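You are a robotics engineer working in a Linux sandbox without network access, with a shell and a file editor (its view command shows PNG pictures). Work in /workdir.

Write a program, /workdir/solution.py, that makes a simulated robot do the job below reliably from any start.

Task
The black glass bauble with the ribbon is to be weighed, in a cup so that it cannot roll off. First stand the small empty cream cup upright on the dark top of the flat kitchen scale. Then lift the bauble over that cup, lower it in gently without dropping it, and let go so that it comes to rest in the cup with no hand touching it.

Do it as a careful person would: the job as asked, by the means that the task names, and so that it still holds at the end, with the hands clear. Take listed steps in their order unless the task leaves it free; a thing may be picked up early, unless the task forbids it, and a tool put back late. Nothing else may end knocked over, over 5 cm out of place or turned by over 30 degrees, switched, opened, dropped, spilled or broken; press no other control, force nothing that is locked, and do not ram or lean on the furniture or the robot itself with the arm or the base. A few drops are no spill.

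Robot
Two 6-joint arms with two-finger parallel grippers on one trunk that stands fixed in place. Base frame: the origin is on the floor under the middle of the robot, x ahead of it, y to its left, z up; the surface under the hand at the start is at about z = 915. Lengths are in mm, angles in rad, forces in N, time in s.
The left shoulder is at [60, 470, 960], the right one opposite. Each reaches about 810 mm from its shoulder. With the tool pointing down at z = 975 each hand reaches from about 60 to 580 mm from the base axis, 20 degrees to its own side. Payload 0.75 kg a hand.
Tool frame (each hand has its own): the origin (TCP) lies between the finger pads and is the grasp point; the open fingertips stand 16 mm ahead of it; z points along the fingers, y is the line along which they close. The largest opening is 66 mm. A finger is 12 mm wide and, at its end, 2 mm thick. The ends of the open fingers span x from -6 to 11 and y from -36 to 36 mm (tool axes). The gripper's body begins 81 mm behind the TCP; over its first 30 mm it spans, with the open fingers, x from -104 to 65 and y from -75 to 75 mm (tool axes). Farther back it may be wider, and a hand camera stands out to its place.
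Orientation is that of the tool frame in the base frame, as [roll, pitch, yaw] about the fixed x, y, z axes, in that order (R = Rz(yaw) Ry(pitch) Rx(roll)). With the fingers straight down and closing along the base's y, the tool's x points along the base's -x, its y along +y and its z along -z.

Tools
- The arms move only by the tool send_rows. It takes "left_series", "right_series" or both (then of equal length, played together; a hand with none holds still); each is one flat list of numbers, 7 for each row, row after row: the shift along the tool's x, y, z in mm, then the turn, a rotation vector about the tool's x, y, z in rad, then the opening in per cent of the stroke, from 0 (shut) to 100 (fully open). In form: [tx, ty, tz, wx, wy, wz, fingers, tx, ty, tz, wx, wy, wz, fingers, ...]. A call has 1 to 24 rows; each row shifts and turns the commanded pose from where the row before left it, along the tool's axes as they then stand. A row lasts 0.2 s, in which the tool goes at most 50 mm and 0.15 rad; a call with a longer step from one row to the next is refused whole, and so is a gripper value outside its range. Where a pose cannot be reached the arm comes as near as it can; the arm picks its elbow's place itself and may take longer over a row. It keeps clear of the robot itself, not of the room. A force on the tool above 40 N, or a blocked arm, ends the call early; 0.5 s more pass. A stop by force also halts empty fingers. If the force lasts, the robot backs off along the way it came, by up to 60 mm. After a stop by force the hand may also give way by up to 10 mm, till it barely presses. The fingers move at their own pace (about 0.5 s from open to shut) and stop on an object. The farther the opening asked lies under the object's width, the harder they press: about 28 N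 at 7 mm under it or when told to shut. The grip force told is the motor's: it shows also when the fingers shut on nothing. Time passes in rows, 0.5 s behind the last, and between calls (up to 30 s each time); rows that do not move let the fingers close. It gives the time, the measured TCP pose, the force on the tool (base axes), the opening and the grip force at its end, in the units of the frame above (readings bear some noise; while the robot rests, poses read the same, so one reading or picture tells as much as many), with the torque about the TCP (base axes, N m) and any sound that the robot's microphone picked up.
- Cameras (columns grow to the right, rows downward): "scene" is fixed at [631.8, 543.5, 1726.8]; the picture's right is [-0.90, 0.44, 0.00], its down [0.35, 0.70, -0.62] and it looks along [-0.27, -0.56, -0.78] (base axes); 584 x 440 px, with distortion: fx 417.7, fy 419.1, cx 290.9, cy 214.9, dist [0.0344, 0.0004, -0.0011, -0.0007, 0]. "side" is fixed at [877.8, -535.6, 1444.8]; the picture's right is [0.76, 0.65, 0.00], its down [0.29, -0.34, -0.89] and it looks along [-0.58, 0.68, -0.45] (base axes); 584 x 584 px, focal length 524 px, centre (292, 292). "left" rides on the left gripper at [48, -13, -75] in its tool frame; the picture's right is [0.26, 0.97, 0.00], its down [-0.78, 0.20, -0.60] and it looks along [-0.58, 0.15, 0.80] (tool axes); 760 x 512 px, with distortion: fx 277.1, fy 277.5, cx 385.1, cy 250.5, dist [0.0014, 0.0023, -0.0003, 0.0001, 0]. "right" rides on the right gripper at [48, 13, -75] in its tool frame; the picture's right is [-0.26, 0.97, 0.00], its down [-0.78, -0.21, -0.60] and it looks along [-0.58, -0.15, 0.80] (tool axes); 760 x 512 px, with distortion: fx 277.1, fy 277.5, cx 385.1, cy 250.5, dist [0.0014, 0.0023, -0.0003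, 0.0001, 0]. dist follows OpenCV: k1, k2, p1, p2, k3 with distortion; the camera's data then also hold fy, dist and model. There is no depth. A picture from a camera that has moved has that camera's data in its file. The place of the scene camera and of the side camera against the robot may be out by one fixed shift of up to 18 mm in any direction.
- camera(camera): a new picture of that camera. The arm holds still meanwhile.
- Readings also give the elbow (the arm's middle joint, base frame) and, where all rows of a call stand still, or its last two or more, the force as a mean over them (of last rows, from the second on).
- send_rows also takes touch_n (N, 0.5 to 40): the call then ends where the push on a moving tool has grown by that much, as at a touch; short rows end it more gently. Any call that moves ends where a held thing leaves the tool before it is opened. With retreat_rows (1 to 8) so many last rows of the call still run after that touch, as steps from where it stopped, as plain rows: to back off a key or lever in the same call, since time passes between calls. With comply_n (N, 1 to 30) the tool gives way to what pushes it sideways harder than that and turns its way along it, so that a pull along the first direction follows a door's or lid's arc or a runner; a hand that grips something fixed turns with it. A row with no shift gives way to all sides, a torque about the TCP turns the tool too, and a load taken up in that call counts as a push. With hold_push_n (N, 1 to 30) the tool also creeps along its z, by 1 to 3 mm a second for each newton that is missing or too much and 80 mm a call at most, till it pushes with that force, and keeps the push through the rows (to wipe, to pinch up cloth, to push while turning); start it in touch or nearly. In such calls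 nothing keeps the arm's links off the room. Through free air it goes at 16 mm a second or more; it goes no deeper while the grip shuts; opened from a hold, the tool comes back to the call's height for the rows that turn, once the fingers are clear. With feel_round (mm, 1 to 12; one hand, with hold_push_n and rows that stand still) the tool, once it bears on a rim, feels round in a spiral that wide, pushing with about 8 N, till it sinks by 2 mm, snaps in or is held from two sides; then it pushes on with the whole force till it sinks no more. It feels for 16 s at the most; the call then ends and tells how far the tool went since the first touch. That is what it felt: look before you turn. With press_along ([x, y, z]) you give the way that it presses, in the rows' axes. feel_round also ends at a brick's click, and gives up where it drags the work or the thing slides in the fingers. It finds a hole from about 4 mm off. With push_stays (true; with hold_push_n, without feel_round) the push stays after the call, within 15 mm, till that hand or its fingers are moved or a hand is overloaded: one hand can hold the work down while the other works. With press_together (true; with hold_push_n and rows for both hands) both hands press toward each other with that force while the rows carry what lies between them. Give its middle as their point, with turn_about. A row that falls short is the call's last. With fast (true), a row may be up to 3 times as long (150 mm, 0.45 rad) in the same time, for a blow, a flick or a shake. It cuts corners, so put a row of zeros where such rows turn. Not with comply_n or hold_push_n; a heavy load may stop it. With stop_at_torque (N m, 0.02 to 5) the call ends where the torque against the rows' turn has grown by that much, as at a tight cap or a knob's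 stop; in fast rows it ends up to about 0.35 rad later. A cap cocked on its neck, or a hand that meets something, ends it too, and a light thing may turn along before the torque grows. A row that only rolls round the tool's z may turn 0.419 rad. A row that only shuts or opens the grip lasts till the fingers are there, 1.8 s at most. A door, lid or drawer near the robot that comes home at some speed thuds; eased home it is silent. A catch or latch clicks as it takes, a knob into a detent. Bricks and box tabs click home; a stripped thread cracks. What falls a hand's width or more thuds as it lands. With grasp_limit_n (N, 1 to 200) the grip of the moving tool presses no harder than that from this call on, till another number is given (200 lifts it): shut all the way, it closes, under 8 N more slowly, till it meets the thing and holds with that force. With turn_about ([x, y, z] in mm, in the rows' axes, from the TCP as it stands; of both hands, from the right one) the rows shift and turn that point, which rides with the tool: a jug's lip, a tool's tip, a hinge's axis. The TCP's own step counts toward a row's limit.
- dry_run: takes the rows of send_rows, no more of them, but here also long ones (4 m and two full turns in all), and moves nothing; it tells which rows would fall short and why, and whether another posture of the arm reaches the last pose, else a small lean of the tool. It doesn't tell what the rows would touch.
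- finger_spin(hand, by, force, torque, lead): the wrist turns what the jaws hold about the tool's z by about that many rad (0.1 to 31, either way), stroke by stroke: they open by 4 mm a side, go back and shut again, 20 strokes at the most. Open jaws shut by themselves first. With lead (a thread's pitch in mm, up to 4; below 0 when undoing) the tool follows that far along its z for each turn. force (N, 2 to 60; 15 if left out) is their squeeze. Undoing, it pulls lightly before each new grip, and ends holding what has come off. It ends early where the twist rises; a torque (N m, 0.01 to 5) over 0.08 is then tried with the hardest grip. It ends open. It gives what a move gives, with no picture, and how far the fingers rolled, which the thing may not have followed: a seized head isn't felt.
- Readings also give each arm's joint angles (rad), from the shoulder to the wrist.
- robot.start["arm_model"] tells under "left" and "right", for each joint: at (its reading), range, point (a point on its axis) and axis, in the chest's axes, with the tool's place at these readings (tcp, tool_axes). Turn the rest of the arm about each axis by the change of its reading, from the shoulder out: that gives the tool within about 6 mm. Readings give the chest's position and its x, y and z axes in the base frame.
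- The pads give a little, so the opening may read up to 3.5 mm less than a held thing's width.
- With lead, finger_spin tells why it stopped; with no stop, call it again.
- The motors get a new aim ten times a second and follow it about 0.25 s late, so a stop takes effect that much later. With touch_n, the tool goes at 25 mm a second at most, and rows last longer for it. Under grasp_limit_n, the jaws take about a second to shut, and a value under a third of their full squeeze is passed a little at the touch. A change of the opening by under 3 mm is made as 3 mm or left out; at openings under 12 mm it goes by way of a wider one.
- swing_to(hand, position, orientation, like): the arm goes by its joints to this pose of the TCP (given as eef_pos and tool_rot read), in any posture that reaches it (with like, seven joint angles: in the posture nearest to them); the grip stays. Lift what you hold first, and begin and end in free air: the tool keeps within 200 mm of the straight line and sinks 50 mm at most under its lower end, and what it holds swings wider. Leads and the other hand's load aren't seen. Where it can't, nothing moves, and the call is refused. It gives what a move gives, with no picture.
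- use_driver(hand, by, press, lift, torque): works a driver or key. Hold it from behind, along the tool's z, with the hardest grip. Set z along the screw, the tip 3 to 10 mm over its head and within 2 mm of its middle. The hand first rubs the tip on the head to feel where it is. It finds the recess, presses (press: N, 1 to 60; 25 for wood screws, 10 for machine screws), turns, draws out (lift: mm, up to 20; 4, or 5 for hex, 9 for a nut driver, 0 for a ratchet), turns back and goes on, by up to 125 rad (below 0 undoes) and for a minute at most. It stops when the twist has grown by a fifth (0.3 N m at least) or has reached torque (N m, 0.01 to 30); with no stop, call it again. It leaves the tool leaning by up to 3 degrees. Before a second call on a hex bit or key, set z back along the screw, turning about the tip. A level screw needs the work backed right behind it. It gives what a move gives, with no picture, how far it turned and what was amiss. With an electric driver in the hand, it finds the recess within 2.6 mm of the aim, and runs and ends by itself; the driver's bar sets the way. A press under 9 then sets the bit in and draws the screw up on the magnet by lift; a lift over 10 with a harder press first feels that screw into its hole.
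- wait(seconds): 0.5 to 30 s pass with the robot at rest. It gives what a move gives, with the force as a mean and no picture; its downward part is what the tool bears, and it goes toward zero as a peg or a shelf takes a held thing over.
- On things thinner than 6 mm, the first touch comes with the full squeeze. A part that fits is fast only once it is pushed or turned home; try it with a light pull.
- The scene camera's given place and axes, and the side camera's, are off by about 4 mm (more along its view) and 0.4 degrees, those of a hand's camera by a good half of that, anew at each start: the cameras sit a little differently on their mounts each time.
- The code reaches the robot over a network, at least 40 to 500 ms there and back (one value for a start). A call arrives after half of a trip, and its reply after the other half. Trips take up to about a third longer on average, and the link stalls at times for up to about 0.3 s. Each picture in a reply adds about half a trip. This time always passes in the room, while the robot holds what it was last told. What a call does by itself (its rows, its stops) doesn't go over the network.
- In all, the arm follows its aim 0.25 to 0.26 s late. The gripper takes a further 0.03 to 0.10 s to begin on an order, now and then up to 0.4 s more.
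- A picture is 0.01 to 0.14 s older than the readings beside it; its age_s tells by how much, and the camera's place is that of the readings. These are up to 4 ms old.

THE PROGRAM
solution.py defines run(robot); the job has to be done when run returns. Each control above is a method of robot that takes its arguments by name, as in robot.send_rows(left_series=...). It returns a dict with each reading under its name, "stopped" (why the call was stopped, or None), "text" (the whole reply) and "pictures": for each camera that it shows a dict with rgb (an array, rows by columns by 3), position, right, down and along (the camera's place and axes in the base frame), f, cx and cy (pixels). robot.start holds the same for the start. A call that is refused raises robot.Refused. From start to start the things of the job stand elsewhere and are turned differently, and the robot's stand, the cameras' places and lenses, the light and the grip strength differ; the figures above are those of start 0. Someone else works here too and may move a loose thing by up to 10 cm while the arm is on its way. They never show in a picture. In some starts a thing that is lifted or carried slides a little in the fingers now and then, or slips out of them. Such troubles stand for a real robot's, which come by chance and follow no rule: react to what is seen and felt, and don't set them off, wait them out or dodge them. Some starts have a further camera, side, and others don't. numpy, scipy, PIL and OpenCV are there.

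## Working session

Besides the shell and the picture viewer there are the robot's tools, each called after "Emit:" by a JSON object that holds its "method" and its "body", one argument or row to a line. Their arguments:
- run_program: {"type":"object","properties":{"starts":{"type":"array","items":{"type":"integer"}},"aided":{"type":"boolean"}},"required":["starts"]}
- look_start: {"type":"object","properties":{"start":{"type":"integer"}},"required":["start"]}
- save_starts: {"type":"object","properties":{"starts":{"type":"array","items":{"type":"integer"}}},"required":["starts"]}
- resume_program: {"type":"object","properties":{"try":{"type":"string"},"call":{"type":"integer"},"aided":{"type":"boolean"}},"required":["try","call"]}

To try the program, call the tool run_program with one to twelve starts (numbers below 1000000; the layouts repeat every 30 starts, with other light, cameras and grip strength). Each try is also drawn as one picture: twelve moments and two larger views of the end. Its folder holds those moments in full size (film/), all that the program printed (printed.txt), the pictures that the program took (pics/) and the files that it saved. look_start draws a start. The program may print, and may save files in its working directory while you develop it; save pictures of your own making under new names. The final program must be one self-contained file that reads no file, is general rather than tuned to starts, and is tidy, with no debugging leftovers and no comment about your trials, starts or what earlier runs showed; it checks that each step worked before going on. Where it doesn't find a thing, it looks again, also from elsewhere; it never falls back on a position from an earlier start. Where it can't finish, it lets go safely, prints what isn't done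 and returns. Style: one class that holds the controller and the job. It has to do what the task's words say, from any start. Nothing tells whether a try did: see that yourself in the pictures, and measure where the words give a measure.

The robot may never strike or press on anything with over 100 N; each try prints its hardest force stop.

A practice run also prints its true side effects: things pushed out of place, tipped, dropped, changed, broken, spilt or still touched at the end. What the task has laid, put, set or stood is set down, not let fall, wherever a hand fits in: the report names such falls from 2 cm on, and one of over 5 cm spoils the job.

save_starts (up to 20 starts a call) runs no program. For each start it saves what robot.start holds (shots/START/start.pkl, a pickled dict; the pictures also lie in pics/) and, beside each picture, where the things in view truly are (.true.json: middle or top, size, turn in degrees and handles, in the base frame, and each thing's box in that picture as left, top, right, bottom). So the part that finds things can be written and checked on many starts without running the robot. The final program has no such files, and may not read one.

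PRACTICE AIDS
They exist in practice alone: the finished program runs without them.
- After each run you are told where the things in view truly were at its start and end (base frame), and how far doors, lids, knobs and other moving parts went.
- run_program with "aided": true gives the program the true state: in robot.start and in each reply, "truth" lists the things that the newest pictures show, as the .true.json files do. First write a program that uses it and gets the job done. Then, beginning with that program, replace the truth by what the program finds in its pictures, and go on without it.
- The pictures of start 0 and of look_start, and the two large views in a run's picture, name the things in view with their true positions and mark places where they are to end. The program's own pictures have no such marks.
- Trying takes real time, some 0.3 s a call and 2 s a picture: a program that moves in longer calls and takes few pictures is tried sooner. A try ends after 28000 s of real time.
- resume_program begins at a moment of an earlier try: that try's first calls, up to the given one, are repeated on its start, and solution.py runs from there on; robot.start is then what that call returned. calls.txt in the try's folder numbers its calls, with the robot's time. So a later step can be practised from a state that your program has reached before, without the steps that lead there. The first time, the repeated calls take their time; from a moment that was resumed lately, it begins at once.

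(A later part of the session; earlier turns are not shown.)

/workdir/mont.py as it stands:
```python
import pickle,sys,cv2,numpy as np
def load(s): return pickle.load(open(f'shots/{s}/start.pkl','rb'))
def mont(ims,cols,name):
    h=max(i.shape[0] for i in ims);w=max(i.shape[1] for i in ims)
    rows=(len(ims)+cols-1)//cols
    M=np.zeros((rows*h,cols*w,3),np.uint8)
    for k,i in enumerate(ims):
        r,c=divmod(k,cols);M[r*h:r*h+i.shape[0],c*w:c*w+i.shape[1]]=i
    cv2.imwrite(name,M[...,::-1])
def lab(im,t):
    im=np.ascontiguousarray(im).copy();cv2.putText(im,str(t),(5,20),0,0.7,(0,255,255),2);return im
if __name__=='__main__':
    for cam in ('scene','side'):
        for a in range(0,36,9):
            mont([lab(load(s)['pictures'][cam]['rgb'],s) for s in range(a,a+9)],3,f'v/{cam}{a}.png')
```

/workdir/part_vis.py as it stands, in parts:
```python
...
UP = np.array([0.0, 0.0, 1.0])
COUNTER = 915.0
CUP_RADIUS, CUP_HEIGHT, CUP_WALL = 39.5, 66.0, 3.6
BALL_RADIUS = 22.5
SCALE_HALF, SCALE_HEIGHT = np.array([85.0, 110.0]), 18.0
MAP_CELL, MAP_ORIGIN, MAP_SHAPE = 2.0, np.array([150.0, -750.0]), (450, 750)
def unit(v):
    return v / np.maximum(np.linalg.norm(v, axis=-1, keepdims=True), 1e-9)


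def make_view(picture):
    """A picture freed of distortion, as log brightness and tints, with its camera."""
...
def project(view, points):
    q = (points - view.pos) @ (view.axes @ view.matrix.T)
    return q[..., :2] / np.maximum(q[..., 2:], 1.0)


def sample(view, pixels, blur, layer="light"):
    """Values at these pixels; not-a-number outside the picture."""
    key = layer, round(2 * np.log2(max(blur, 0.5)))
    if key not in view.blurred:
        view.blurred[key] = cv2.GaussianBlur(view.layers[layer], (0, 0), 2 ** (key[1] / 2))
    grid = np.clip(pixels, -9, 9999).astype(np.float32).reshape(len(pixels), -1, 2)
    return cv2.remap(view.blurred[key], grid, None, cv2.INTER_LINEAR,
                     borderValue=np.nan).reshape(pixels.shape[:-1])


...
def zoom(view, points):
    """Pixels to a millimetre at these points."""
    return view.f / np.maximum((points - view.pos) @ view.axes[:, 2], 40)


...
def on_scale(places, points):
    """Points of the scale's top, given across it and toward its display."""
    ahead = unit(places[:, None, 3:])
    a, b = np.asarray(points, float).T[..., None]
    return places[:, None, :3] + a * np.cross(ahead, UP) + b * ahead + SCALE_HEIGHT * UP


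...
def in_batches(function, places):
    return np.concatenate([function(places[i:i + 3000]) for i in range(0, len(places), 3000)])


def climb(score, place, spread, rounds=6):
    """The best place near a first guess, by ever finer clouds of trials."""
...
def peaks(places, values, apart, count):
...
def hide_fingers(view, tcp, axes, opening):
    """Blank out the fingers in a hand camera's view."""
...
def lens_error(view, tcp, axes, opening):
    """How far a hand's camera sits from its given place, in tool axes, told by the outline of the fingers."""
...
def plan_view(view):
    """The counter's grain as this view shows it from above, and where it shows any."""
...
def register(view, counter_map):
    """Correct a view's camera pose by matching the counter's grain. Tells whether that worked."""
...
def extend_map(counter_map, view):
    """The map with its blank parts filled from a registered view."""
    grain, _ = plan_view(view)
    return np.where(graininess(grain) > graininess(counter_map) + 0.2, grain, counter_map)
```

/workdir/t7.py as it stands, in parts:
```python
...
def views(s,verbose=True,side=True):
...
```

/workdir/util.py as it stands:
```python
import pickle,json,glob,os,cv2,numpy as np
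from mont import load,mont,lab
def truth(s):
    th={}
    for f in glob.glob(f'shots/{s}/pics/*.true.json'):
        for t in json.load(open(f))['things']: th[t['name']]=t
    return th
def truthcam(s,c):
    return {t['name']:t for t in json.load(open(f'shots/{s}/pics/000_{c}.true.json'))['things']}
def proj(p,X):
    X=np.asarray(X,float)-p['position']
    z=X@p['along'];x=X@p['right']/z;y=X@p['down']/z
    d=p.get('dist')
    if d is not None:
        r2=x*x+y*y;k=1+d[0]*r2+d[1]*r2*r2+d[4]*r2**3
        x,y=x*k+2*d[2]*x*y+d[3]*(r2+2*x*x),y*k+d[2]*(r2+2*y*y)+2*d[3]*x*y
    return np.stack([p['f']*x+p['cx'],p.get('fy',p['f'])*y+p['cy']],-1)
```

```bash
cd /workdir && cat > t16.py <<'E'
from util import *
from part_vis import *
import time,sys
np.set_printoptions(precision=2,suppress=True,linewidth=170)
def pose(l,h):return np.array(l[h+'_eef_pos']),Rotation.from_euler('xyz',l[h+'_tool_rot']).as_matrix()
out=[]
for s in range(int(sys.argv[1]),60,2):
    st=load(s);T=truth(s);sc=make_view(st['pictures']['scene']);M=plan_view(sc)[0];V=[sc]
    v=make_view(st['pictures']['side'])
    if register(v,M):V.append(v);M=extend_map(M,v)
    H=[]
    for h in('left','right'):
        v=make_view(st['pictures'][h]);p,R=pose(st,h);w=st[h+'_grip_width'];v.pos=v.pos+R@lens_error(v,p,R,w);p0,R0=v.pos,v.axes
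        hide_fingers(v,p,R,w)
        if register(v,M):H.append((p,v.pos+v.axes@R0.T@(p-p0)))
    tr=[np.array(T['tasting cup']['centre'][:2]),np.array(T['glass bauble']['centre'][:2]),np.array(T['kitchen scale pan']['top'][:2])+[0,18]]
    est=[];zs=[]
    for f,t,d in zip((cup_likeness,bauble_likeness,scale_likeness),tr,(UP,UP,[0,1,0])):
        g=np.array([[t[0]+a,t[1]+b,915,*d] for a in range(-44,45,4) for b in range(-44,45,4)],float)
        p=g[f(sc,g).argmax()];r=.03 if f is scale_likeness else 0
        p,_=climb(lambda P:sum(f(v,P) for v in V),p,[3,3,0,r,0,0]);est.append(p[:2])
        zs.append([(climb(lambda P:f(v,P),p,[3,3,5,r/3,0,0],9)[0][2]-915)/(v.pos[2]-915)*100 for v in (V*2)[:2]])
    a=np.array(tr)-np.mean(tr,0);b=np.array(est)-np.mean(est,0);true=(np.linalg.norm(b)/np.linalg.norm(a)-1)*100
    hs=[np.nan]*3
    if len(H)==2:
        P=np.array([h[0] for h in H]);Q=np.array([h[1] for h in H]);c=np.r_[P.mean(0)[:2],915];d=np.r_[Q.mean(0)[:2],915]
        hs=[(np.linalg.norm(Q-d)/np.linalg.norm(P-c)-1)*100,(np.linalg.norm(Q[0]-Q[1])/np.linalg.norm(P[0]-P[1])-1)*100,(Q[:,2].mean()-P[:,2].mean())/2.5]
    out.append([s,true,*np.ravel(zs),*hs])
np.save(f'sc{sys.argv[1]}.npy',out)
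E
export OMP_NUM_THREADS=1; python t16.py 0 & python t16.py 1; wait; python - <<'E'
import numpy as np
np.set_printoptions(precision=2,suppress=True,linewidth=170)
A=np.r_[np.load('/workdir/sc0.npy'),np.load('/workdir/sc1.npy')];print(A[:8]);print(A[:,1].mean(),A[:,1].std(),np.abs(A[:,1]).max())
D=A[:,2:]-A[:,1:2];print(np.nanmedian(D,0));print(np.nanstd(D,0));print(np.nanmax(np.abs(D-np.nanmedian(D,0)),0))
E
```

```text
[[ 0.    0.33  1.81  0.39 -1.64 -4.33 -0.71  0.15 -0.23 -2.34  0.49]
 [ 2.    2.36  1.73  2.82 -3.23  1.66  1.05  1.87  2.76  2.05  3.94]
 [ 4.    3.63  1.75  2.3   0.24  0.11  1.    1.52  2.55  2.76  2.03]
 [ 6.    6.18  1.35  0.89  5.26 -7.93  0.78  1.12  2.11  2.3   2.06]
 [ 8.    0.17 -0.05 -1.11 -1.92 -1.85 -0.96 -0.37  0.01  0.6  -1.16]
 [10.    1.43  1.15  2.26 -0.76 -2.5  -0.34  0.63  0.93  0.23  2.63]
 [12.    0.3   1.52 -0.26 -0.04 -1.01 -0.59  0.35  0.72  0.67  0.85]
 [14.    0.9  -0.7   1.53 -3.82  0.81 -0.16  0.19  1.    1.18  0.73]]
1.3350963316114286 1.2986558668101533 6.181333669444644
[-0.48 -0.75 -2.72 -2.67 -1.4  -1.27 -0.24 -0.14 -0.23]
[1.34 1.08 2.89 2.45 0.88 0.98 0.84 1.75 1.11]
[ 4.36  4.55  8.87 11.44  4.    3.79  3.84  6.96  3.89]
```

```bash
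cd /workdir
cat > part_job.py <<'E'

SHOULDER = np.array([60.0, 470.0, 960.0])
UPPER_ARM, FOREARM, HAND_LENGTH = 306.0, 300.0, 200.0
LONGEST, FOLDED = 594.0, 40.0
TRAVEL_HEIGHT = 1175.0
FULL_OPENING = 66.0
PAN_MIDDLE = [[0, -18]]
HAND_SPHERES = np.array([[5, 30, -10, 18], [5, -30, -10, 18], [5, 45, -50, 25], [5, -45, -50, 25],
                         [30, 45, -100, 36], [30, -45, -100, 36], [-30, 45, -100, 36], [-30, -45, -100, 36],
                         [-75, 0, -100, 40], [45, 0, -75, 22], [0, 0, -160, 55]], float)


def outward(hand, point):
    """The level direction from a hand's shoulder to a point, and the distance."""
    way = (point[:3] - hand.shoulder) * [1, 1, 0]
    return unit(way), np.linalg.norm(way)


def tool_axes(hand, pose):
    """A pose is (x, y, z, tilt, roll): the tool leans away from its shoulder, in the plane of the arm."""
    way, _ = outward(hand, pose)
    return Rotation.from_euler("ZYZ", [np.arctan2(way[1], way[0]), np.pi - pose[3], pose[4]]).as_matrix()


def pose_of(hand, position, axes):
    way, _ = outward(hand, position)
    side = np.cross(UP, way)
    return np.r_[position, np.arctan2(way @ axes[:, 2], -axes[2, 2]), np.arctan2(*(side @ axes)[:2])]


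def moved(hand, pose, back=0.0, up=0.0):
    """This pose or place drawn back toward the shoulder and raised."""
    return np.r_[pose[:3] - back * outward(hand, pose)[0] + up * UP, pose[3:]]


def overreach(hand, pose, spare=0.0):
    """How far a pose lies beyond the arm's reach; below zero, how far too near the shoulder."""
    wrist = outward(hand, pose)[1] - HAND_LENGTH * np.sin(pose[3])
    rise = pose[2] + HAND_LENGTH * np.cos(pose[3]) - hand.shoulder[2]
    return wrist - np.clip(wrist, FOLDED, np.sqrt(max((LONGEST - spare) ** 2 - rise ** 2, FOLDED ** 2)))


def in_reach(hand, pose, spare=0.0):
    return moved(hand, pose, back=overreach(hand, pose, spare))


def arm_spheres(hand, pose):
    """The hand and the arm at a pose, as rows of centre and radius."""
    axes = tool_axes(hand, pose)
    wrist = pose[:3] - HAND_LENGTH * axes[:, 2]
    span = np.linalg.norm(wrist - hand.shoulder)
    line = (wrist - hand.shoulder) / span
    foot = (span ** 2 + UPPER_ARM ** 2 - FOREARM ** 2) / (2 * span)
    bend = np.cross(line, np.cross(UP, outward(hand, pose)[0]))
    elbow = hand.shoulder + foot * line + np.sqrt(max(UPPER_ARM ** 2 - foot ** 2, 0)) * bend
    links = np.r_[np.linspace(wrist, elbow, 7), np.linspace(elbow, hand.shoulder, 7)]
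    return np.r_[np.c_[pose[:3] + HAND_SPHERES[:, :3] @ axes.T, HAND_SPHERES[:, 3]],
                 np.c_[links, np.full(len(links), 40)]]


def thing_spheres(thing, foot):
    return np.c_[foot[:3] + thing.spheres[:, :1] * UP, thing.spheres[:, 1]]


def room_between(spheres, others):
    apart = np.linalg.norm(spheres[:, None, :3] - others[:, :3], axis=-1)
    return np.min(apart - spheres[:, 3:] - others[:, 3])


def hold_for(thing, tilt, side):
    """The thing's foot and axis in the tool's frame when it is taken with this tilt, on this side."""
    axis = -np.array([np.sin(tilt), 0, np.cos(tilt)])
    return np.r_[np.array([5, -side * thing.grip_radius, 2]) - thing.grip_height * axis, axis]


def pose_for(hand, hold, foot):
    """The pose, as the arm reads it, at which a thing that is held so stands upright at this foot."""
    anchor, axis = hand.twist @ hold[:3], hand.twist @ unit(hold[3:])
    pose = np.r_[foot[:3], np.arccos(-axis[2]), np.arctan2(axis[1], -axis[0])]
    for _ in range(4):
        pose[:3] = foot[:3] - hand.shift - tool_axes(hand, pose) @ anchor
    return pose


class Setback(Exception):
    """A step did not work out."""


class Weighing:
    """Drives both arms by sight, and stands the cup on the scale and the bauble in the cup."""

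    def __init__(self, robot):
        self.robot = robot
        self.readings = robot.start
        self.scale = SimpleNamespace(
            name="scale", likeness=scale_likeness, chance=2.8, typical=4.5, place=None)
        self.cup = SimpleNamespace(
            name="cup", likeness=cup_likeness, chance=3.5, typical=5.5, place=None,
            spheres=np.array([[22, 42], [46, 44]]), tilts=np.radians([25, 30, 35, 40, 45, 50]), sides=(1, -1),
            grip_radius=CUP_RADIUS - CUP_WALL / 2 - 1, grip_height=CUP_HEIGHT - 7, opening=44, squeeze=200,
            parting=30, approach=[(70, 120), (22, 42), (0, 0)], leave=[(0, 40), (70, 80)])
        self.bauble = SimpleNamespace(
            name="bauble", likeness=bauble_likeness, chance=2.5, typical=4.0, place=None,
            spheres=np.array([[22, 24], [60, 20], [100, 26], [135, 20], [165, 20]]),
            tilts=np.radians([60, 65, 70]), sides=(0,), grip_radius=0, grip_height=66, opening=FULL_OPENING,
            squeeze=15, parting=40, approach=[(120, 60), (50, 8), (0, 0)], leave=[(8, 8), (60, 25), (70, 50)])
        self.hands = [self.make_hand("left", 1), self.make_hand("right", -1)]
        self.views = {}
        self.fixed_cameras = {}
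        self.counter_map = None

    # The arms

    def make_hand(self, name, side):
        hand = SimpleNamespace(name=name, side=side, shoulder=SHOULDER * [1, side, 1], shift=np.zeros(3),
                               twist=np.eye(3), opening=self.readings[name + "_grip_width"], hold=None)
        hand.aim = position, axes = self.read(hand)
        view = make_view(self.robot.start["pictures"][name])
        hand.lens, hand.lens_axes = (view.pos - position) @ axes, axes.T @ view.axes
        hand.true_lens = hand.lens + lens_error(view, position, axes, hand.opening)
        return hand

    def read(self, hand):
        return (np.array(self.readings[hand.name + "_eef_pos"], float),
                Rotation.from_euler("xyz", self.readings[hand.name + "_tool_rot"]).as_matrix())

    def pose(self, hand):
        return pose_of(hand, *self.read(hand))

    def aim(self, hand):
        return pose_of(hand, *hand.aim)

    def send(self, hand, poses, openings=None, **options):
        """Command these poses, one to a row."""
        rows = []
        for pose, opening in zip(poses, [hand.opening] * len(poses) if openings is None else openings):
            position, axes = hand.aim
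            hand.aim, hand.opening = (pose[:3], tool_axes(hand, pose)), opening
            rows.append(np.r_[(pose[:3] - position) @ axes, Rotation.from_matrix(axes.T @ hand.aim[1]).as_rotvec(),
                              min(100 * opening / FULL_OPENING, 100)])
        for first in range(0, len(rows), 24):
            series = np.ravel(rows[first:first + 24]).tolist()
            self.readings = self.robot.send_rows(**{hand.name + "_series": series}, **options)
            if self.readings["stopped"]:
                hand.aim = self.read(hand)
                raise Setback(f"the {hand.name} arm was stopped: {self.readings['stopped']}")

    def drive(self, hand, *stations, pace=25.0):
        """Move the aim through these poses in straight lines, by at most `pace` mm a row."""
        poses = [self.aim(hand)]
        for station in stations:
            way = station - poses[-1]
            radius = max(min(outward(hand, station)[1], outward(hand, poses[-1])[1]), 50)
            turn = np.abs(way[3:]).sum() + np.linalg.norm(way[:2]) / radius
            steps = int(max(np.linalg.norm(way[:3]) / pace, turn / 0.12)) + 1
            poses += list(np.linspace(poses[-1], station, steps + 1)[1:])
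        self.send(hand, poses[1:])

    def reach(self, hand, pose, pace=15.0):
        """Bring the reading to a pose nearby, making up for the give of the joints."""
        pose = in_reach(hand, pose)
        for _ in range(4):
            self.drive(hand, in_reach(hand, self.aim(hand) + pose - self.pose(hand), spare=-8), pace=pace)
            if np.linalg.norm((pose - self.pose(hand))[:3]) < 2.5:
                break

    def travel(self, hand, pose):
        """Take an empty hand to a pose, over the top of everything on the counter."""
        start = self.aim(hand)
        if np.linalg.norm((pose - start)[:3]) > 5:
            overhead = [in_reach(hand, np.r_[p[:2], max(p[2], TRAVEL_HEIGHT), p[3:]], 30) for p in (start, pose)]
            self.drive(hand, *overhead, in_reach(hand, pose), pace=35)

    def park(self, hand):
        self.travel(hand, np.r_[hand.shoulder[:2] + [250, 0], TRAVEL_HEIGHT, 0.4, 0])

    def set_fingers(self, hand, opening, steps=1, **options):
        openings = np.r_[np.linspace(hand.opening, opening, steps + 1)[1:], opening, opening]
        self.send(hand, [self.aim(hand)] * len(openings), openings, **options)

    # The cameras

    def fixed_view(self, name, picture):
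        view = make_view(picture)
        view.pos, view.axes = self.fixed_cameras.get(name, (view.pos, view.axes))
        return view

    def hand_view(self, hand, picture):
        """A hand's view. Where the counter's grain places it, it also tells where the hand truly is."""
        view = make_view(picture)
        axes = view.axes @ hand.lens_axes.T
        position = view.pos - axes @ hand.lens

        def mount(twist):
            view.tcp, view.tool = position + hand.shift, axes @ twist
            view.pos, view.axes = view.tcp + view.tool @ hand.true_lens, view.tool @ hand.lens_axes

        mount(hand.twist)
        hide_fingers(view, view.tcp, view.tool, self.readings[hand.name + "_grip_width"])
        view.placed = False
        for guess in ([0, 0, 0], [0, 0.07, 0], [0, -0.07, 0], [0.07, 0, 0], [-0.07, 0, 0]):
            mount(hand.twist @ Rotation.from_rotvec(guess).as_matrix())
            if register(view, self.counter_map):
                tool = view.axes @ hand.lens_axes.T
                hand.twist, hand.shift = axes.T @ tool, view.pos - tool @ hand.true_lens - position
                view.placed = True
                break
        mount(hand.twist)
        view.pose = pose_of(hand, position, axes)
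        return view

    def look(self, hand):
        self.views[hand.name] = self.hand_view(hand, self.robot.camera(camera=hand.name)["pictures"][hand.name])
        return self.views[hand.name]

    def look_around(self):
        """Forget the old views and take new ones with the fixed cameras."""
        self.views = {name: self.fixed_view(name, self.robot.camera(camera=name)["pictures"][name])
                      for name in self.fixed_cameras}

    def map_counter(self):
        """Map the counter's grain from the scene camera, and place the other cameras on that map."""
        pictures = self.robot.start["pictures"]
        self.views = {"scene": self.fixed_view("scene", pictures["scene"])}
        self.counter_map, _ = plan_view(self.views["scene"])
        if "side" in pictures:
            view = self.fixed_view("side", pictures["side"])
            if register(view, self.counter_map):
                self.views["side"] = view
                self.counter_map = extend_map(self.counter_map, view)
        self.fixed_cameras = {name: (view.pos, view.axes) for name, view in self.views.items()}
        for hand in self.hands:
            view = self.hand_view(hand, pictures[hand.name])
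            if view.placed:
                self.views[hand.name] = view
                self.counter_map = extend_map(self.counter_map, view)

    def calibrate(self):
        """Shift and size the map so that it agrees with where the arms read their hands to be."""
        self.map_counter()
        placed = [hand for hand in self.hands if hand.name in self.views]
        if placed:
            read = np.array([self.read(hand)[0] for hand in placed])
            mapped = read + [hand.shift for hand in placed]
            true_foot, foot = (np.r_[points[:, :2].mean(0), COUNTER] for points in (read, mapped))
            size = np.clip(np.linalg.norm(mapped - foot) / np.linalg.norm(read - true_foot), 0.97, 1.03)
            self.fixed_cameras = {name: (true_foot + (position - foot) / size, axes)
                                  for name, (position, axes) in self.fixed_cameras.items()}
            for hand in self.hands:
                hand.shift = np.zeros(3)
            self.map_counter()

    # Finding things

    def off_scale(self, points):
        """How far these points lie outside the scale's outline, seen from above."""
        ahead = unit(self.scale.place[3:])
        local = (points[..., :3] - self.scale.place[:3]) @ np.c_[np.cross(ahead, UP), ahead]
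        return np.max(np.abs(local) - SCALE_HALF, -1)

    def trial_places(self, thing, middle, radius):
        step = 10 if thing is self.scale else 4
        low, high = np.maximum(middle[:2] - radius, [220, -650]), np.minimum(middle[:2] + radius, [820, 650])
        x, y = np.meshgrid(*(np.arange(a, b + 1, step) for a, b in zip(low, high)))
        feet = np.c_[x.ravel(), y.ravel(), np.full(x.size, COUNTER)]
        if thing is self.scale:
            return np.concatenate([np.c_[feet, np.tile([np.cos(a), np.sin(a), 0], (len(feet), 1))]
                                   for a in np.radians(np.arange(0, 180, 10))])
        feet[self.off_scale(feet) < 0, 2] += SCALE_HEIGHT
        return np.c_[feet, np.tile(UP, (len(feet), 1))]

    def fit(self, thing, view, place, spread=3.0):
        """The best place for a thing near a guess, and how much it looks like it: 0 by chance, 1 as a rule."""
        depth = spread if zoom(view, place[:3]) > 1 else 0
        turn = 0.015 * spread * np.abs(np.cross(place[3:], UP))
        place, score = climb(lambda places: thing.likeness(view, places), place,
                             np.r_[spread, spread, depth, turn * (turn == turn.max())])
        return np.r_[place[:3], unit(place[3:])], (score - thing.chance) / (thing.typical - thing.chance)

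    def weigh_up(self, thing, guess):
        """The evidence of all views for a thing near this guess, and its place in the most telling one."""
        fits = [(*self.fit(thing, view, guess), zoom(view, guess[:3]))
                for view in self.views.values() if in_view(view, guess)]
        place = max(fits, key=lambda fit: fit[1] * fit[2], default=[guess])[0]
        return sum(max(score, 0) for _, score, _ in fits), place

    def search(self, thing, middle, radius):
        """Look for a thing within a radius, in the views at hand. Tells whether it is there."""
        trials = self.trial_places(thing, middle, radius)
        best, found = 0.45, None
        for view in self.views.values():
            places = trials[in_view(view, trials)]
            if len(places):
                scores = in_batches(lambda batch: thing.likeness(view, batch), places)
                guesses = peaks(places, scores, 25, 3 if radius < 200 else 6)
                if thing is self.scale:
                    guesses += [guess * [1, 1, 1, -1, -1, 1] for guess in guesses]
                for guess in guesses:
                    guess, score = self.fit(thing, view, guess)
                    if score > 0:
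                        evidence, place = self.weigh_up(thing, guess)
                        if evidence > best:
                            best, found = evidence, place
            if best > 1.2:
                break
        if found is not None:
            thing.place = found
        return found is not None

    def find_again(self, thing):
        """Find a thing where it was or near there, in the views at hand."""
        if thing.place is None:
            return False
        evidence, place = self.weigh_up(thing, thing.place)
        if evidence > 0.7:
            thing.place = place
            return True
        return self.search(thing, thing.place, 140)

    def find(self, thing):
        """Find a thing anywhere on the counter, if need be with the hands' cameras from several places."""
        if self.find_again(thing) or self.search(thing, np.zeros(2), np.inf):
            return
        for hand in self.hands:
            self.park(hand)
        self.look_around()
        for hand in self.hands:
            for spot in ([300, 400], [300, 250], [230, 150], [300, 550]):
                self.travel(hand, np.r_[spot[0], hand.side * spot[1], TRAVEL_HEIGHT, 0.3, 0])
                self.look(hand)
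                if self.search(thing, np.zeros(2), np.inf):
                    return
            self.park(hand)
        raise Setback(f"the {thing.name} is nowhere to be seen")

    def watch(self, thing, hand):
        """Look at a thing that stands before the hand, and correct its place."""
        view = self.look(hand)
        place, score = self.fit(thing, view, thing.place, 4)
        if score < 0.6:
            trials = thing.place + np.c_[np.mgrid[-18:19:3, -18:19:3, -6:7:3].reshape(3, -1).T, np.zeros((845, 3))]
            place, score = self.fit(thing, view, trials[thing.likeness(view, trials).argmax()])
        if score < 0.1:
            raise Setback(f"the {thing.name} is not where it was")
        thing.place = place
        return view

    def watch_held(self, thing, hand):
        """Look at the thing in the hand, and correct how it is held."""
        view = self.look(hand)
        return view

    # Planning

    def room_at(self, hand, hold, feet, thing):
        """The least room that arm and load leave to the other thing, with the load at these feet."""
        other = self.bauble if thing is self.cup else self.cup
        if other.place is None:
            return np.inf
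        obstacle = thing_spheres(other, other.place)
        return min(room_between(np.r_[arm_spheres(hand, pose_for(hand, hold, foot)), thing_spheres(thing, foot)],
                                obstacle) for foot in feet)

    def goal_for(self, thing, hand):
        """Where the thing's foot is to come to rest."""
        if thing is self.bauble:
            return self.cup.place[:3] + CUP_FLOOR * UP
        middle = on_scale(self.scale.place[None], PAN_MIDDLE)[0, 0]
        far = max(self.hands, key=lambda hand: outward(hand, middle)[1])
        return moved(far, middle, back=np.clip(outward(far, middle)[1] - 700, 0, 15))

    def choose_hold(self, thing, hand, feet):
        """The cost and the hold with which this hand best has the thing at all these feet, if any."""
        choices = []
        for tilt in thing.tilts:
            for side in thing.sides:
                hold = hold_for(thing, tilt, side)
                if not any(overreach(hand, pose_for(hand, hold, foot + 10 * UP), 4) for foot in feet):
                    room = self.room_at(hand, hold, [foot + CUP_HEIGHT * 1.4 * UP * (thing is self.bauble)
                                                     for foot in feet], thing)
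                    cost = (np.degrees(tilt - thing.tilts[0]) + 2 * max(50 - room, 0) + 3 * (side == hand.side))
                    choices.append((cost, hold))
        return min(choices, key=lambda choice: choice[0], default=(np.inf, None))

    def bare_spots(self):
        """Spots of the counter between the arms on which two views agree that nothing stands."""
        def local(a, b):
            return cv2.blur(a * b, (15, 15))

        scene, *others = (plan_view(view)[0] for view in self.views.values())
        agreement = np.max([local(scene, other) / np.sqrt(local(scene, scene) * local(other, other) + 1e-8)
                            for other in others], 0)
        bare = cv2.blur((agreement > 0.35).astype(np.float32), (45, 45))
        x, y = np.mgrid[330:600:25, -175:176:25].reshape(2, -1)
        spots = np.c_[x, y, np.full(len(x), COUNTER)]
        cells = ((spots[:, :2] - MAP_ORIGIN) / MAP_CELL).astype(int)
        doubt = 1 - bare[cells[:, 0], cells[:, 1]]
        free = self.off_scale(spots) > 60
        return spots[free], doubt[free]

    def plan(self, thing):
        """The hand and hold to take a thing with, and a spot at which to leave it for the other hand, if needed."""
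        start = thing.place[:3]
        choices = [(*self.choose_hold(thing, hand, [start, self.goal_for(thing, hand)]), hand, None)
                   for hand in self.hands]
        if min(choice[0] for choice in choices) > 40:
            for spot, doubt in zip(*self.bare_spots()):
                for hand, other in (self.hands, self.hands[::-1]):
                    cost, hold = self.choose_hold(thing, hand, [start, spot])
                    if hold is not None and np.linalg.norm(spot - start) > 30:
                        cost += self.choose_hold(thing, other, [spot, self.goal_for(thing, other)])[0]
                        choices.append((cost + 40 + 100 * doubt + np.linalg.norm(spot - start) / 20, hold, hand, spot))
        cost, hold, hand, spot = min(choices, key=lambda choice: choice[0])
        if cost == np.inf:
            raise Setback(f"the {thing.name} or its goal is out of reach")
        return hand, hold, spot

    # Handling things

    def pick(self, thing, hand, hold):
        def pose_at(stand_off):
            return pose_for(hand, hold, moved(hand, thing.place, *stand_off))

        self.travel(hand, pose_at(thing.approach[0]))
        self.watch(thing, hand)
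        self.set_fingers(hand, thing.opening)
        for stand_off in thing.approach[1:]:
            for _ in range(4):
                self.reach(hand, pose_at(stand_off))
                miss = self.watch(thing, hand).pose - in_reach(hand, pose_at(stand_off))
                if np.linalg.norm(miss[:3]) < (7 if any(stand_off) else 4) and np.abs(miss[3:]).max() < 0.06:
                    break
        self.set_fingers(hand, 0, steps=5, grasp_limit_n=thing.squeeze)
        hand.hold = hold
        self.watch_held(thing, hand)
        self.reach(hand, pose_for(hand, hand.hold, thing.place[:3] + 25 * UP), pace=8)
        self.watch_held(thing, hand)

    def carry(self, thing, hand, spot):
        goal = self.goal_for(thing, hand) if spot is None else spot
        over = 25 + (CUP_HEIGHT - CUP_FLOOR if thing is self.bauble and spot is None else 0)
        start = np.r_[thing.place[:2], COUNTER + 45]
        before = moved(hand, goal, back=95, up=over)
        self.drive(hand, *(in_reach(hand, pose_for(hand, hand.hold, foot))
                           for foot in (start, np.r_[before[:2], start[2]], before)), pace=15)
        if spot is None:
            self.look_around()
        self.watch_held(thing, hand)
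        if spot is None:
            if thing is self.cup:
                self.find_again(self.scale)
            else:
                self.find_again(self.cup)
            goal = self.goal_for(thing, hand)
        for height in [over, 8] if over < 50 else [over, 45, 8]:
            for _ in range(3):
                self.reach(hand, pose_for(hand, hand.hold, goal + height * UP), pace=10)
                miss = self.watch_held(thing, hand).pose - in_reach(hand, pose_for(hand, hand.hold, goal + height * UP))
                if np.linalg.norm(miss[:2]) < 4:
                    break
        for _ in range(5):
            self.drive(hand, moved(hand, self.aim(hand), up=-4))
            self.watch_held(thing, hand)
        thing.place = np.r_[goal, UP]

    def let_go(self, thing, hand):
        self.set_fingers(hand, thing.parting, steps=4)
        hand.hold = None
        self.look(hand)
        for back, up in thing.leave:
            self.reach(hand, moved(hand, self.pose(hand), back, up))
            if up > 5:
                self.set_fingers(hand, FULL_OPENING if back else hand.opening)

    def move(self, thing):
        hand, hold, spot = self.plan(thing)
        for other in self.hands:
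            if other is not hand:
                self.park(other)
        self.pick(thing, hand, hold)
        self.carry(thing, hand, spot)
        self.let_go(thing, hand)
        self.look_around()
        self.look(hand)
        return spot is None

    def run(self):
        self.calibrate()
        for thing in (self.scale, self.cup, self.bauble):
            self.find(thing)
        for thing in (self.cup, self.bauble):
            while not self.move(thing):
                self.find(thing)
            if thing is self.cup:
                self.find(thing)
        for hand in self.hands:
            self.park(hand)


def run(robot):
    Weighing(robot).run()
E
python - <<'E'
s=open('/workdir/part_vis.py').read()
s=s.replace("CUP_RADIUS, CUP_HEIGHT, CUP_WALL = 39.5, 66.0, 3.6","CUP_RADIUS, CUP_HEIGHT, CUP_WALL, CUP_FLOOR = 39.5, 66.0, 3.6, 5.0")
s=s.replace('''def sample(''','''def in_view(view, places):
    pixels = project(view, places[..., :3] + 30 * UP)
    ahead = (places[..., :3] - view.pos) @ view.axes[:, 2] > 40
    return ahead & np.all((pixels > 0) & (pixels < view.layers["light"].shape[::-1]), -1)


def sample(''')
open('/workdir/part_vis.py','w').write(s)
E
cat > debug.py <<'E'


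# ---- development only ----
import pickle as _pickle, time as _time, traceback as _tb
np.set_printoptions(precision=2, suppress=True, linewidth=200)
_LOG, _EV = [], []


class _Robot:
    def __init__(s, robot):
        s.r, s.start, s.Refused, s.n = robot, robot.start, robot.Refused, 0
        _LOG.append(("start", {}, robot.start))

    def __getattr__(s, name):
        def call(**kw):
            reply = getattr(s.r, name)(**kw)
            s.n += 1
            _LOG.append((name, kw, {k: v for k, v in reply.items() if k != "text" or reply["stopped"] or "sound" in v}))
            if reply["stopped"] or "sound" in reply["text"]:
                print("   !!", s.n, reply["stopped"], [l for l in reply["text"].split("\n") if "sound" in l])
            return reply
        return call


def _truth(name):
    key = {"cup": "tasting cup", "bauble": "glass bauble", "scale": "kitchen scale"}[name]
    for t in _LOG[-1][2].get("truth", []):
        if t["name"] == key:
            return np.r_[t["centre"][:2], t["foot_top_z"][0], t["tilt"]]


def _wrap(name, show):
    old = getattr(Weighing, name, None)
    if old is None:
        return

    def new(self, *a, **kw):
        try:
            out = old(self, *a, **kw)
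        except Setback as e:
            print(f"{self.robot.n:3d} {name} raised: {e}")
            raise
        text = show(self, out, *a, **kw)
        if text:
            print(f"{self.robot.n:3d} {name} {text}")
        return out
    setattr(Weighing, name, new)


def _look(self, v, hand):
    _EV.append(dict(n=self.robot.n, hand=hand.name, pos=v.pos, axes=v.axes, tcp=v.tcp, tool=v.tool, placed=v.placed, hold=hand.hold,
                    opening=self.readings[hand.name + "_grip_width"], places={t.name: t.place for t in (self.cup, self.bauble, self.scale)}))
    r = self.readings
    return (f"{hand.name[0]} {'' if v.placed else 'UNPLACED'} tcp {np.round(v.tcp, 1)} lag {np.round(v.pose[:3] - hand.aim[0], 1)} shift {np.round(hand.shift, 1)} "
            f"tw {np.round(np.degrees(Rotation.from_matrix(hand.twist).as_rotvec()), 1)} t/r {np.round(np.degrees(v.pose[3:]))} F {np.round(r[hand.name + '_contact_force'])} "
            f"w {r[hand.name + '_grip_width']} {r[hand.name + '_finger_force']}")


def _held(self, v, thing, hand, *a, **kw):
    return f"hold {hand.hold} foot {np.round(v.tcp + v.tool @ hand.hold[:3], 1)} axis {v.tool @ hand.hold[3:]} q {getattr(self, '_q', 0):.2f} true {_truth(thing.name)}"


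_fit = Weighing.fit


def _fit2(self, *a, **kw):
    out = _fit(self, *a, **kw)
    self._q = out[1]
    return out


Weighing.fit = _fit2
_wrap("look", _look)
_wrap("watch", lambda self, v, thing, hand, *a: f"{thing.name} {thing.place[:3]} q {self._q:.2f} true {_truth(thing.name)}")
_wrap("watch_held", _held)
_wrap("search", lambda self, ok, thing, m, r, *a, **k: f"{thing.name} r {r} {ok} {thing.place}")
_wrap("find_again", lambda self, ok, thing: thing.place is not None and f"{thing.name} {ok} {thing.place} {[(n, round(float(_fit(self, thing, v, thing.place)[1]), 2)) for n, v in self.views.items()]}")
_wrap("plan", lambda self, out, thing: f"{thing.name} {out[0].name} hold {out[1]} tilt {np.degrees(np.arccos(-out[1][5])):.0f} spot {out[2]}")
_wrap("calibrate", lambda self, out: f"{[(h.shift, h.true_lens - h.lens) for h in self.hands]} {list(self.views)}")


def run(robot):
    t = _time.time()
    job = Weighing(_Robot(robot))
    try:
        job.run()
    except Exception:
        print(_tb.format_exc())
    print("real", round(_time.time() - t), "clock", job.readings["clock"], "calls", job.robot.n)
    for name, kw, reply in _LOG:
        reply["pictures"] = {c: {k: v for k, v in p.items() if k != "rgb"} for c, p in reply.get("pictures", {}).items()}
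    _pickle.dump((_LOG, _EV, job.counter_map.astype(np.float16), job.fixed_cameras, [vars(h) for h in job.hands]), open("log.pkl", "wb"))
E
cat > build.sh <<'E'
cd /workdir; cat part_vis.py part_job.py > core.py; cat core.py debug.py > solution.py; python -m py_compile solution.py && echo built
E
sh build.sh
cat > t17.py <<'E'
# offline: survey + plan on saved starts
import sys,time,types
from util import *
import core
from core import *
np.set_printoptions(precision=1,suppress=True,linewidth=200)
for s in range(int(sys.argv[1]),int(sys.argv[2]),int(sys.argv[3])):
    st=load(s);T=truth(s);t=time.time()
    if len(sys.argv)>4:del st['pictures']['side']
    J=Weighing(types.SimpleNamespace(start=st));J.calibrate();o=f'{s} {len(J.views)}'
    for th,k in((J.scale,'kitchen scale'),(J.cup,'tasting cup'),(J.bauble,'glass bauble')):
        ok=J.search(th,np.zeros(2),np.inf)
        o+=f' | {th.name} '+(f"{th.place[:2]-T[k]['centre'][:2]} {J.weigh_up(th,th.place)[0]:.1f}" if ok else 'MISSED')
    if J.scale.place[4]<.99:o+=' FLIP'
    t1=time.time()
    try:
        h,hold,spot=J.plan(J.cup);o+=f' || {h.name[0]} {np.degrees(np.arccos(-hold[5])):.0f} {hold[1]:.0f} {spot}'
        J.cup.place=np.r_[J.goal_for(J.cup,h),UP]
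        h,hold,spot=J.plan(J.bauble);o+=f' {h.name[0]} {np.degrees(np.arccos(-hold[5])):.0f} {spot}'
    except Exception as e:o+=repr(e)
    print(o,'%.0f+%.0fs'%(t1-t,time.time()-t1),flush=True)
E
export OMP_NUM_THREADS=1; python t17.py 0 30 2 > o0.txt & python t17.py 1 30 2 > o1.txt; wait; sort -n o0.txt o1.txt
```

```text
built
0 4 | scale [-0.7  0.9] 2.9 | cup [-1.3  0.3] 2.9 | bauble [2.4 4.1] 2.6 || r 25 -37 [ 355. -100.  915.] l 60 None 27+10s
1 4 | scale [-6.9  2.9] 1.8 | cup [-6.   2.2] 2.8 | bauble [-1.8 13.1] 1.9 || r 25 -37 None r 60 None 21+3s
2 4 | scale [-0.1  3. ] 2.7 | cup [-5.9  5. ] 2.8 | bauble [ 2.4 -1. ] 2.4 || r 25 -37 None l 60 None 22+2s
3 4 | scale [ -3.7 -13.5] 2.7 | cup [-0.7 -6.2] 1.8 | bauble [2.1 3. ] 1.9 || l 25 37 None l 60 None 25+2s
4 4 | scale [-0.5 -4.4] 2.3 | cup [ 0.4 -0.9] 2.3 | bauble [-12.9  -9.8] 2.6 || l 25 37 None l 60 None 23+3s
5 4 | scale [ 6.3 -2.7] 2.3 | cup [ 7.7 -3.7] 3.2 | bauble [ 8.2 17.8] 1.9 || r 25 -37 None l 60 None 23+2s
6 4 | scale [-0.7  1.3] 2.3 | cup [1.7 2.6] 3.1 | bauble [-2.2  0.7] 2.2 || l 40 37 None l 60 None 26+2s
7 4 | scale [-0.6 -0.5] 2.4 | cup [-0.7 -2.1] 2.1 | bauble [-0.7 -0.8] 1.7 || r 25 -37 None l 60 None 23+3s
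8 4 | scale [-5.   3.9] 2.7 | cup [-5.9  3.8] 2.7 | bauble [-6.1  4.8] 2.5 || l 25 37 None l 60 None 23+2s
9 4 | scale [-1.7 -3.2] 2.6 | cup [-6.4  2.8] 2.8 | bauble [-0.7 -1.8] 2.2 || r 25 -37 None l 60 None 20+2s
10 4 | scale [11.7 11.6] 2.0 | cup [ 9.4 10.6] 2.2 | bauble [12.2 13.2] 3.1 || r 50 -37 None l 60 None 25+3s
11 4 | scale [-0.3  6. ] 2.6 | cup [-2.3  9.6] 1.9 | bauble [-2.2  7.1] 1.7 || r 25 -37 None l 60 None 23+1s
12 4 | scale [ 1.6 -5.1] 2.4 | cup [-0.3 -5.2] 2.6 | bauble [  9.2 -21. ] 1.6 || r 25 -37 None l 60 None 21+2s
13 4 | scale [-3.2 -0.9] 2.3 | cup [-0.9  0.5] 2.3 | bauble [-4.8 -1.6] 2.9 || r 35 -37 None l 60 None 22+2s
14 4 | scale [-1.3 -2.6] 2.7 | cup [-2. -0.] 2.3 | bauble [-6.5 -2.7] 2.2 || r 50 -37 None l 60 None 22+2s
15 4 | scale [3.4 1.3] 2.6 | cup [ 2.7 -0.7] 2.3 | bauble [ 4.  -0.1] 2.5 || l 40 37 None l 60 None 21+2s
17 4 | scale [-0.3  9.1] 2.7 | cup [-2.6  8.7] 3.1 | bauble [-9.  -2.8] 2.6 || l 40 37 None l 60 None 21+2s
19 4 | scale [ 0.5 -1.3] 2.9 | cup [-2.6  5.4] 3.4 | bauble [ 1.3 -5.9] 1.8 || r 50 -37 None l 60 None 21+2s
21 4 | scale [-1.9 -3.8] 1.9 | cup [-1.2 -2.8] 1.9 | bauble [-0.6 -3.8] 1.9 || r 25 -37 None l 60 [530. 100. 915.] 24+3sTraceback (most recent call last):
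  File "/workdir/t17.py", line 13, in <module>
    o+=f' | {th.name} '+(f"{th.place[:2]-T[k]['centre'][:2]} {J.weigh_up(th,th.place)[0]:.1f}" if ok else 'MISSED')
                                         ~^^^
KeyError: 'kitchen scale'
Traceback (most recent call last):
  File "/workdir/t17.py", line 13, in <module>
    o+=f' | {th.name} '+(f"{th.place[:2]-T[k]['centre'][:2]} {J.weigh_up(th,th.place)[0]:.1f}" if ok else 'MISSED')
                                         ~^^^
KeyError: 'kitchen scale'
```

```bash
cd /workdir && python - <<'E'
s=open('part_job.py').read()
s=s.replace('''    def fit(self, thing, view, place, spread=3.0):''','''    def fit(self, thing, view, place, spread=3.0, depth=0.0):''')
s=s.replace('''        depth = spread if zoom(view, place[:3]) > 1 else 0
''','')
s=s.replace("self.fit(thing, view, thing.place, 4)","self.fit(thing, view, thing.place, 4, 2)")
s=s.replace("self.fit(thing, view, trials[thing.likeness(view, trials).argmax()])","self.fit(thing, view, trials[thing.likeness(view, trials).argmax()], 3, 2)")
open('part_job.py','w').write(s)
s=open('t17.py').read()
s=s.replace("(J.scale,'kitchen scale')","(J.scale,'kitchen scale pan')").replace("T[k]['centre'][:2]","(T[k]['centre'][:2] if 'centre' in T[k] else np.add(T[k]['top'][:2],[0,18]))")
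open('t17.py','w').write(s)
E
sh build.sh
```

```text
built
```

Emit:
{"method": "run_program", "body": {
  "starts": [2,10],
  "aided": true
}}

```text
start 2: the program ran to its end; ended at 35 s after 13 calls; force stops 0; side effects: none; picture: runs/006_start2/film.png
truly, at the start (base frame, mm): tasting cup middle [464.0, -268.0, 948.0], turned 158.0 degrees; kitchen scale pan top [510.0, -68.0, 933.0], turned 180.0 degrees; glass bauble middle [432.0, 262.0, 1005.0], turned 38.0 degrees; kitchen scale middle [510.0, -50.0, 924.0], turned 180.0 degrees; kitchen scale tare button middle [455.0, 36.0, 934.0], slid to -0.0 (shut 0.0, open 2.0)
truly, at the end (base frame, mm): tasting cup middle [464.0, -268.0, 948.0], turned 158.0 degrees; kitchen scale pan top [510.0, -68.0, 933.0], turned 180.0 degrees; glass bauble middle [432.0, 262.0, 1005.0], turned 38.0 degrees; kitchen scale middle [510.0, -50.0, 924.0], turned 180.0 degrees; kitchen scale tare button middle [455.0, 36.0, 934.0], slid to -0.0 (shut 0.0, open 2.0); film lid middle [676.0, -500.0, 973.0], its own corners [[650.0, -464.0, 972.0], [650.0, -536.0, 972.0], [710.0, -536.0, 972.0], [710.0, -464.0, 972.0]], 100% lying open; rice cup middle [680.0, -500.0, 944.0], turned -90.0 degrees; linen drawer middle [580.0, 120.0, 745.0], slid to 0.0 (shut 0.0, open 410.0)
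truly, parts that move: kitchen scale tare button slides from 0 (shut) to 2 (open) mm: -0 at the start, -0 to -0 on the way, -0 at the end; linen drawer slides from 0 (shut) to 410 (open) mm: 0 at the start, 0 to 0 on the way, 0 at the end
  0 calibrate [(array([ 5.24, -2.56,  0.27]), array([0.23, 1.73, 1.45])), (array([-3.36,  3.08,  8.31]), array([-0.48, -0.08, -2.16]))] ['scene', 'side', 'left', 'right']
  0 search scale r inf True [509.92 -46.96 915.    -0.01   1.     0.  ]
  0 search cup r inf True [ 459.76 -264.43  915.      0.      0.      1.  ]
  0 search bauble r inf True [434.45 261.05 915.     0.     0.     1.  ]
  0 plan cup right hold [ 29.93 -36.7   55.47  -0.42  -0.    -0.91] tilt 25 spot None
  3 look r  tcp [ 382.6 -264.4 1086.9] lag [ 0.6  2.1 -3.5] shift [-1.6  0.5  0.8] tw [-1.2  0.1  1.4] t/r [26. -2.] F [13.  8.  7.] w 66.0 0.1
  3 watch cup [ 461.71 -266.81  915.23] q 1.04 true [ 464. -268.  915.    0.]
  9 look r  tcp [ 421.8 -244.6 1018. ] lag [-2.9 -2.   0.3] shift [-3.2 -0.7  0.7] tw [-1.2 -0.   1.6] t/r [25. -4.] F [-5. -3. -1.] w 44.0 0.1
  9 watch cup [ 460.54 -268.4   915.91] q 0.34 true [ 464. -268.  915.    0.]
 13 look r  tcp [ 447.5 -234.4  975.5] lag [-0.4  1.6  5.7] shift [ 0.4  1.2 -1.9] tw [-0.8 -0.1  1.6] t/r [25. -4.] F [1. 1. 5.] w 44.0 0.1
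 13 watch raised: the cup is not where it was
Traceback (most recent call last):
  File "solution.py", line 920, in run
    job.run()
    ~~~~~~~^^
  File "solution.py", line 825, in run
    while not self.move(thing):
              ~~~~~~~~~^^^^^^^
  File "solution.py", line 813, in move
    self.pick(thing, hand, hold)
    ~~~~~~~~~^^^^^^^^^^^^^^^^^^^
  File "solution.py", line 763, in pick
    miss = self.watch(thing, hand).pose - in_reach(hand, pose_at(stand_off))
           ~~~~~~~~~~^^^^^^^^^^^^^
  File "solution.py", line 873, in new
    out = old(self, *a, **kw)
  File "solution.py", line 677, in watch
    raise Setback(f"the {thing.name} is not where it was")
<run_path>.Setback: the cup is not where it was

real 54 clock 34.8 calls 13

start 10: the program ran to its end; ended at 37 s after 5 calls; force stops 0; side effects: none; picture: runs/006_start10/film.png
truly, at the start (base frame, mm): tasting cup middle [585.0, -244.0, 948.0], turned -83.0 degrees; kitchen scale pan top [600.0, 10.0, 933.0], turned 180.0 degrees; glass bauble middle [538.0, 250.0, 1005.0], turned -176.0 degrees; kitchen scale tare button middle [545.0, 114.0, 934.0], slid to -0.0 (shut 0.0, open 2.0); kitchen scale middle [600.0, 28.0, 924.0], turned 180.0 degrees; film lid middle [626.0, -550.0, 973.0], its own corners [[600.0, -514.0, 972.0], [600.0, -586.0, 972.0], [660.0, -586.0, 972.0], [660.0, -514.0, 972.0]], 100% lying open
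truly, at the end (base frame, mm): tasting cup middle [585.0, -244.0, 948.0], turned -83.0 degrees; kitchen scale pan top [600.0, 10.0, 933.0], turned 180.0 degrees; glass bauble middle [538.0, 250.0, 1005.0], turned -176.0 degrees; kitchen scale middle [600.0, 28.0, 924.0], turned 180.0 degrees; film lid middle [626.0, -550.0, 973.0], its own corners [[600.0, -514.0, 972.0], [600.0, -586.0, 972.0], [660.0, -586.0, 972.0], [660.0, -514.0, 972.0]], 100% lying open; kitchen scale tare button middle [545.0, 114.0, 934.0], slid to -0.0 (shut 0.0, open 2.0); rice cup middle [630.0, -550.0, 944.0], turned -90.0 degrees
truly, parts that move: kitchen scale tare button slides from 0 (shut) to 2 (open) mm: -0 at the start, -0 to -0 on the way, -0 at the end
  0 calibrate [(array([-0.92, -2.31,  3.8 ]), array([-0.25,  4.11, -0.11])), (array([0.93, 1.28, 4.69]), array([-1.73, -2.04,  0.1 ]))] ['scene', 'side', 'left', 'right']
  0 search scale r inf True [611.48  40.48 915.     0.01   1.     0.  ]
  0 search cup r inf True [ 594.32 -232.96  915.      0.      0.      1.  ]
  0 search bauble r inf True [547.61 262.45 915.     0.     0.     1.  ]
  0 plan cup right hold [ 50.2  -36.7   39.92  -0.77  -0.    -0.64] tilt 50 spot None
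  5 look r  tcp [ 524.2 -209.  1090.3] lag [-0.5  0.7  0.2] shift [ 9.6 19.1 -4.3] tw [ 1.   0.8 -6.4] t/r [53.  2.] F [2. 0. 6.] w 66.0 0.1
  5 watch raised: the cup is not where it was
Traceback (most recent call last):
  File "solution.py", line 920, in run
    job.run()
    ~~~~~~~^^
  File "solution.py", line 825, in run
    while not self.move(thing):
              ~~~~~~~~~^^^^^^^
  File "solution.py", line 813, in move
    self.pick(thing, hand, hold)
    ~~~~~~~~~^^^^^^^^^^^^^^^^^^^
  File "solution.py", line 758, in pick
    self.watch(thing, hand)
    ~~~~~~~~~~^^^^^^^^^^^^^
  File "solution.py", line 873, in new
    out = old(self, *a, **kw)
  File "solution.py", line 677, in watch
    raise Setback(f"the {thing.name} is not where it was")
<run_path>.Setback: the cup is not where it was

real 49 clock 36.5 calls 5
```

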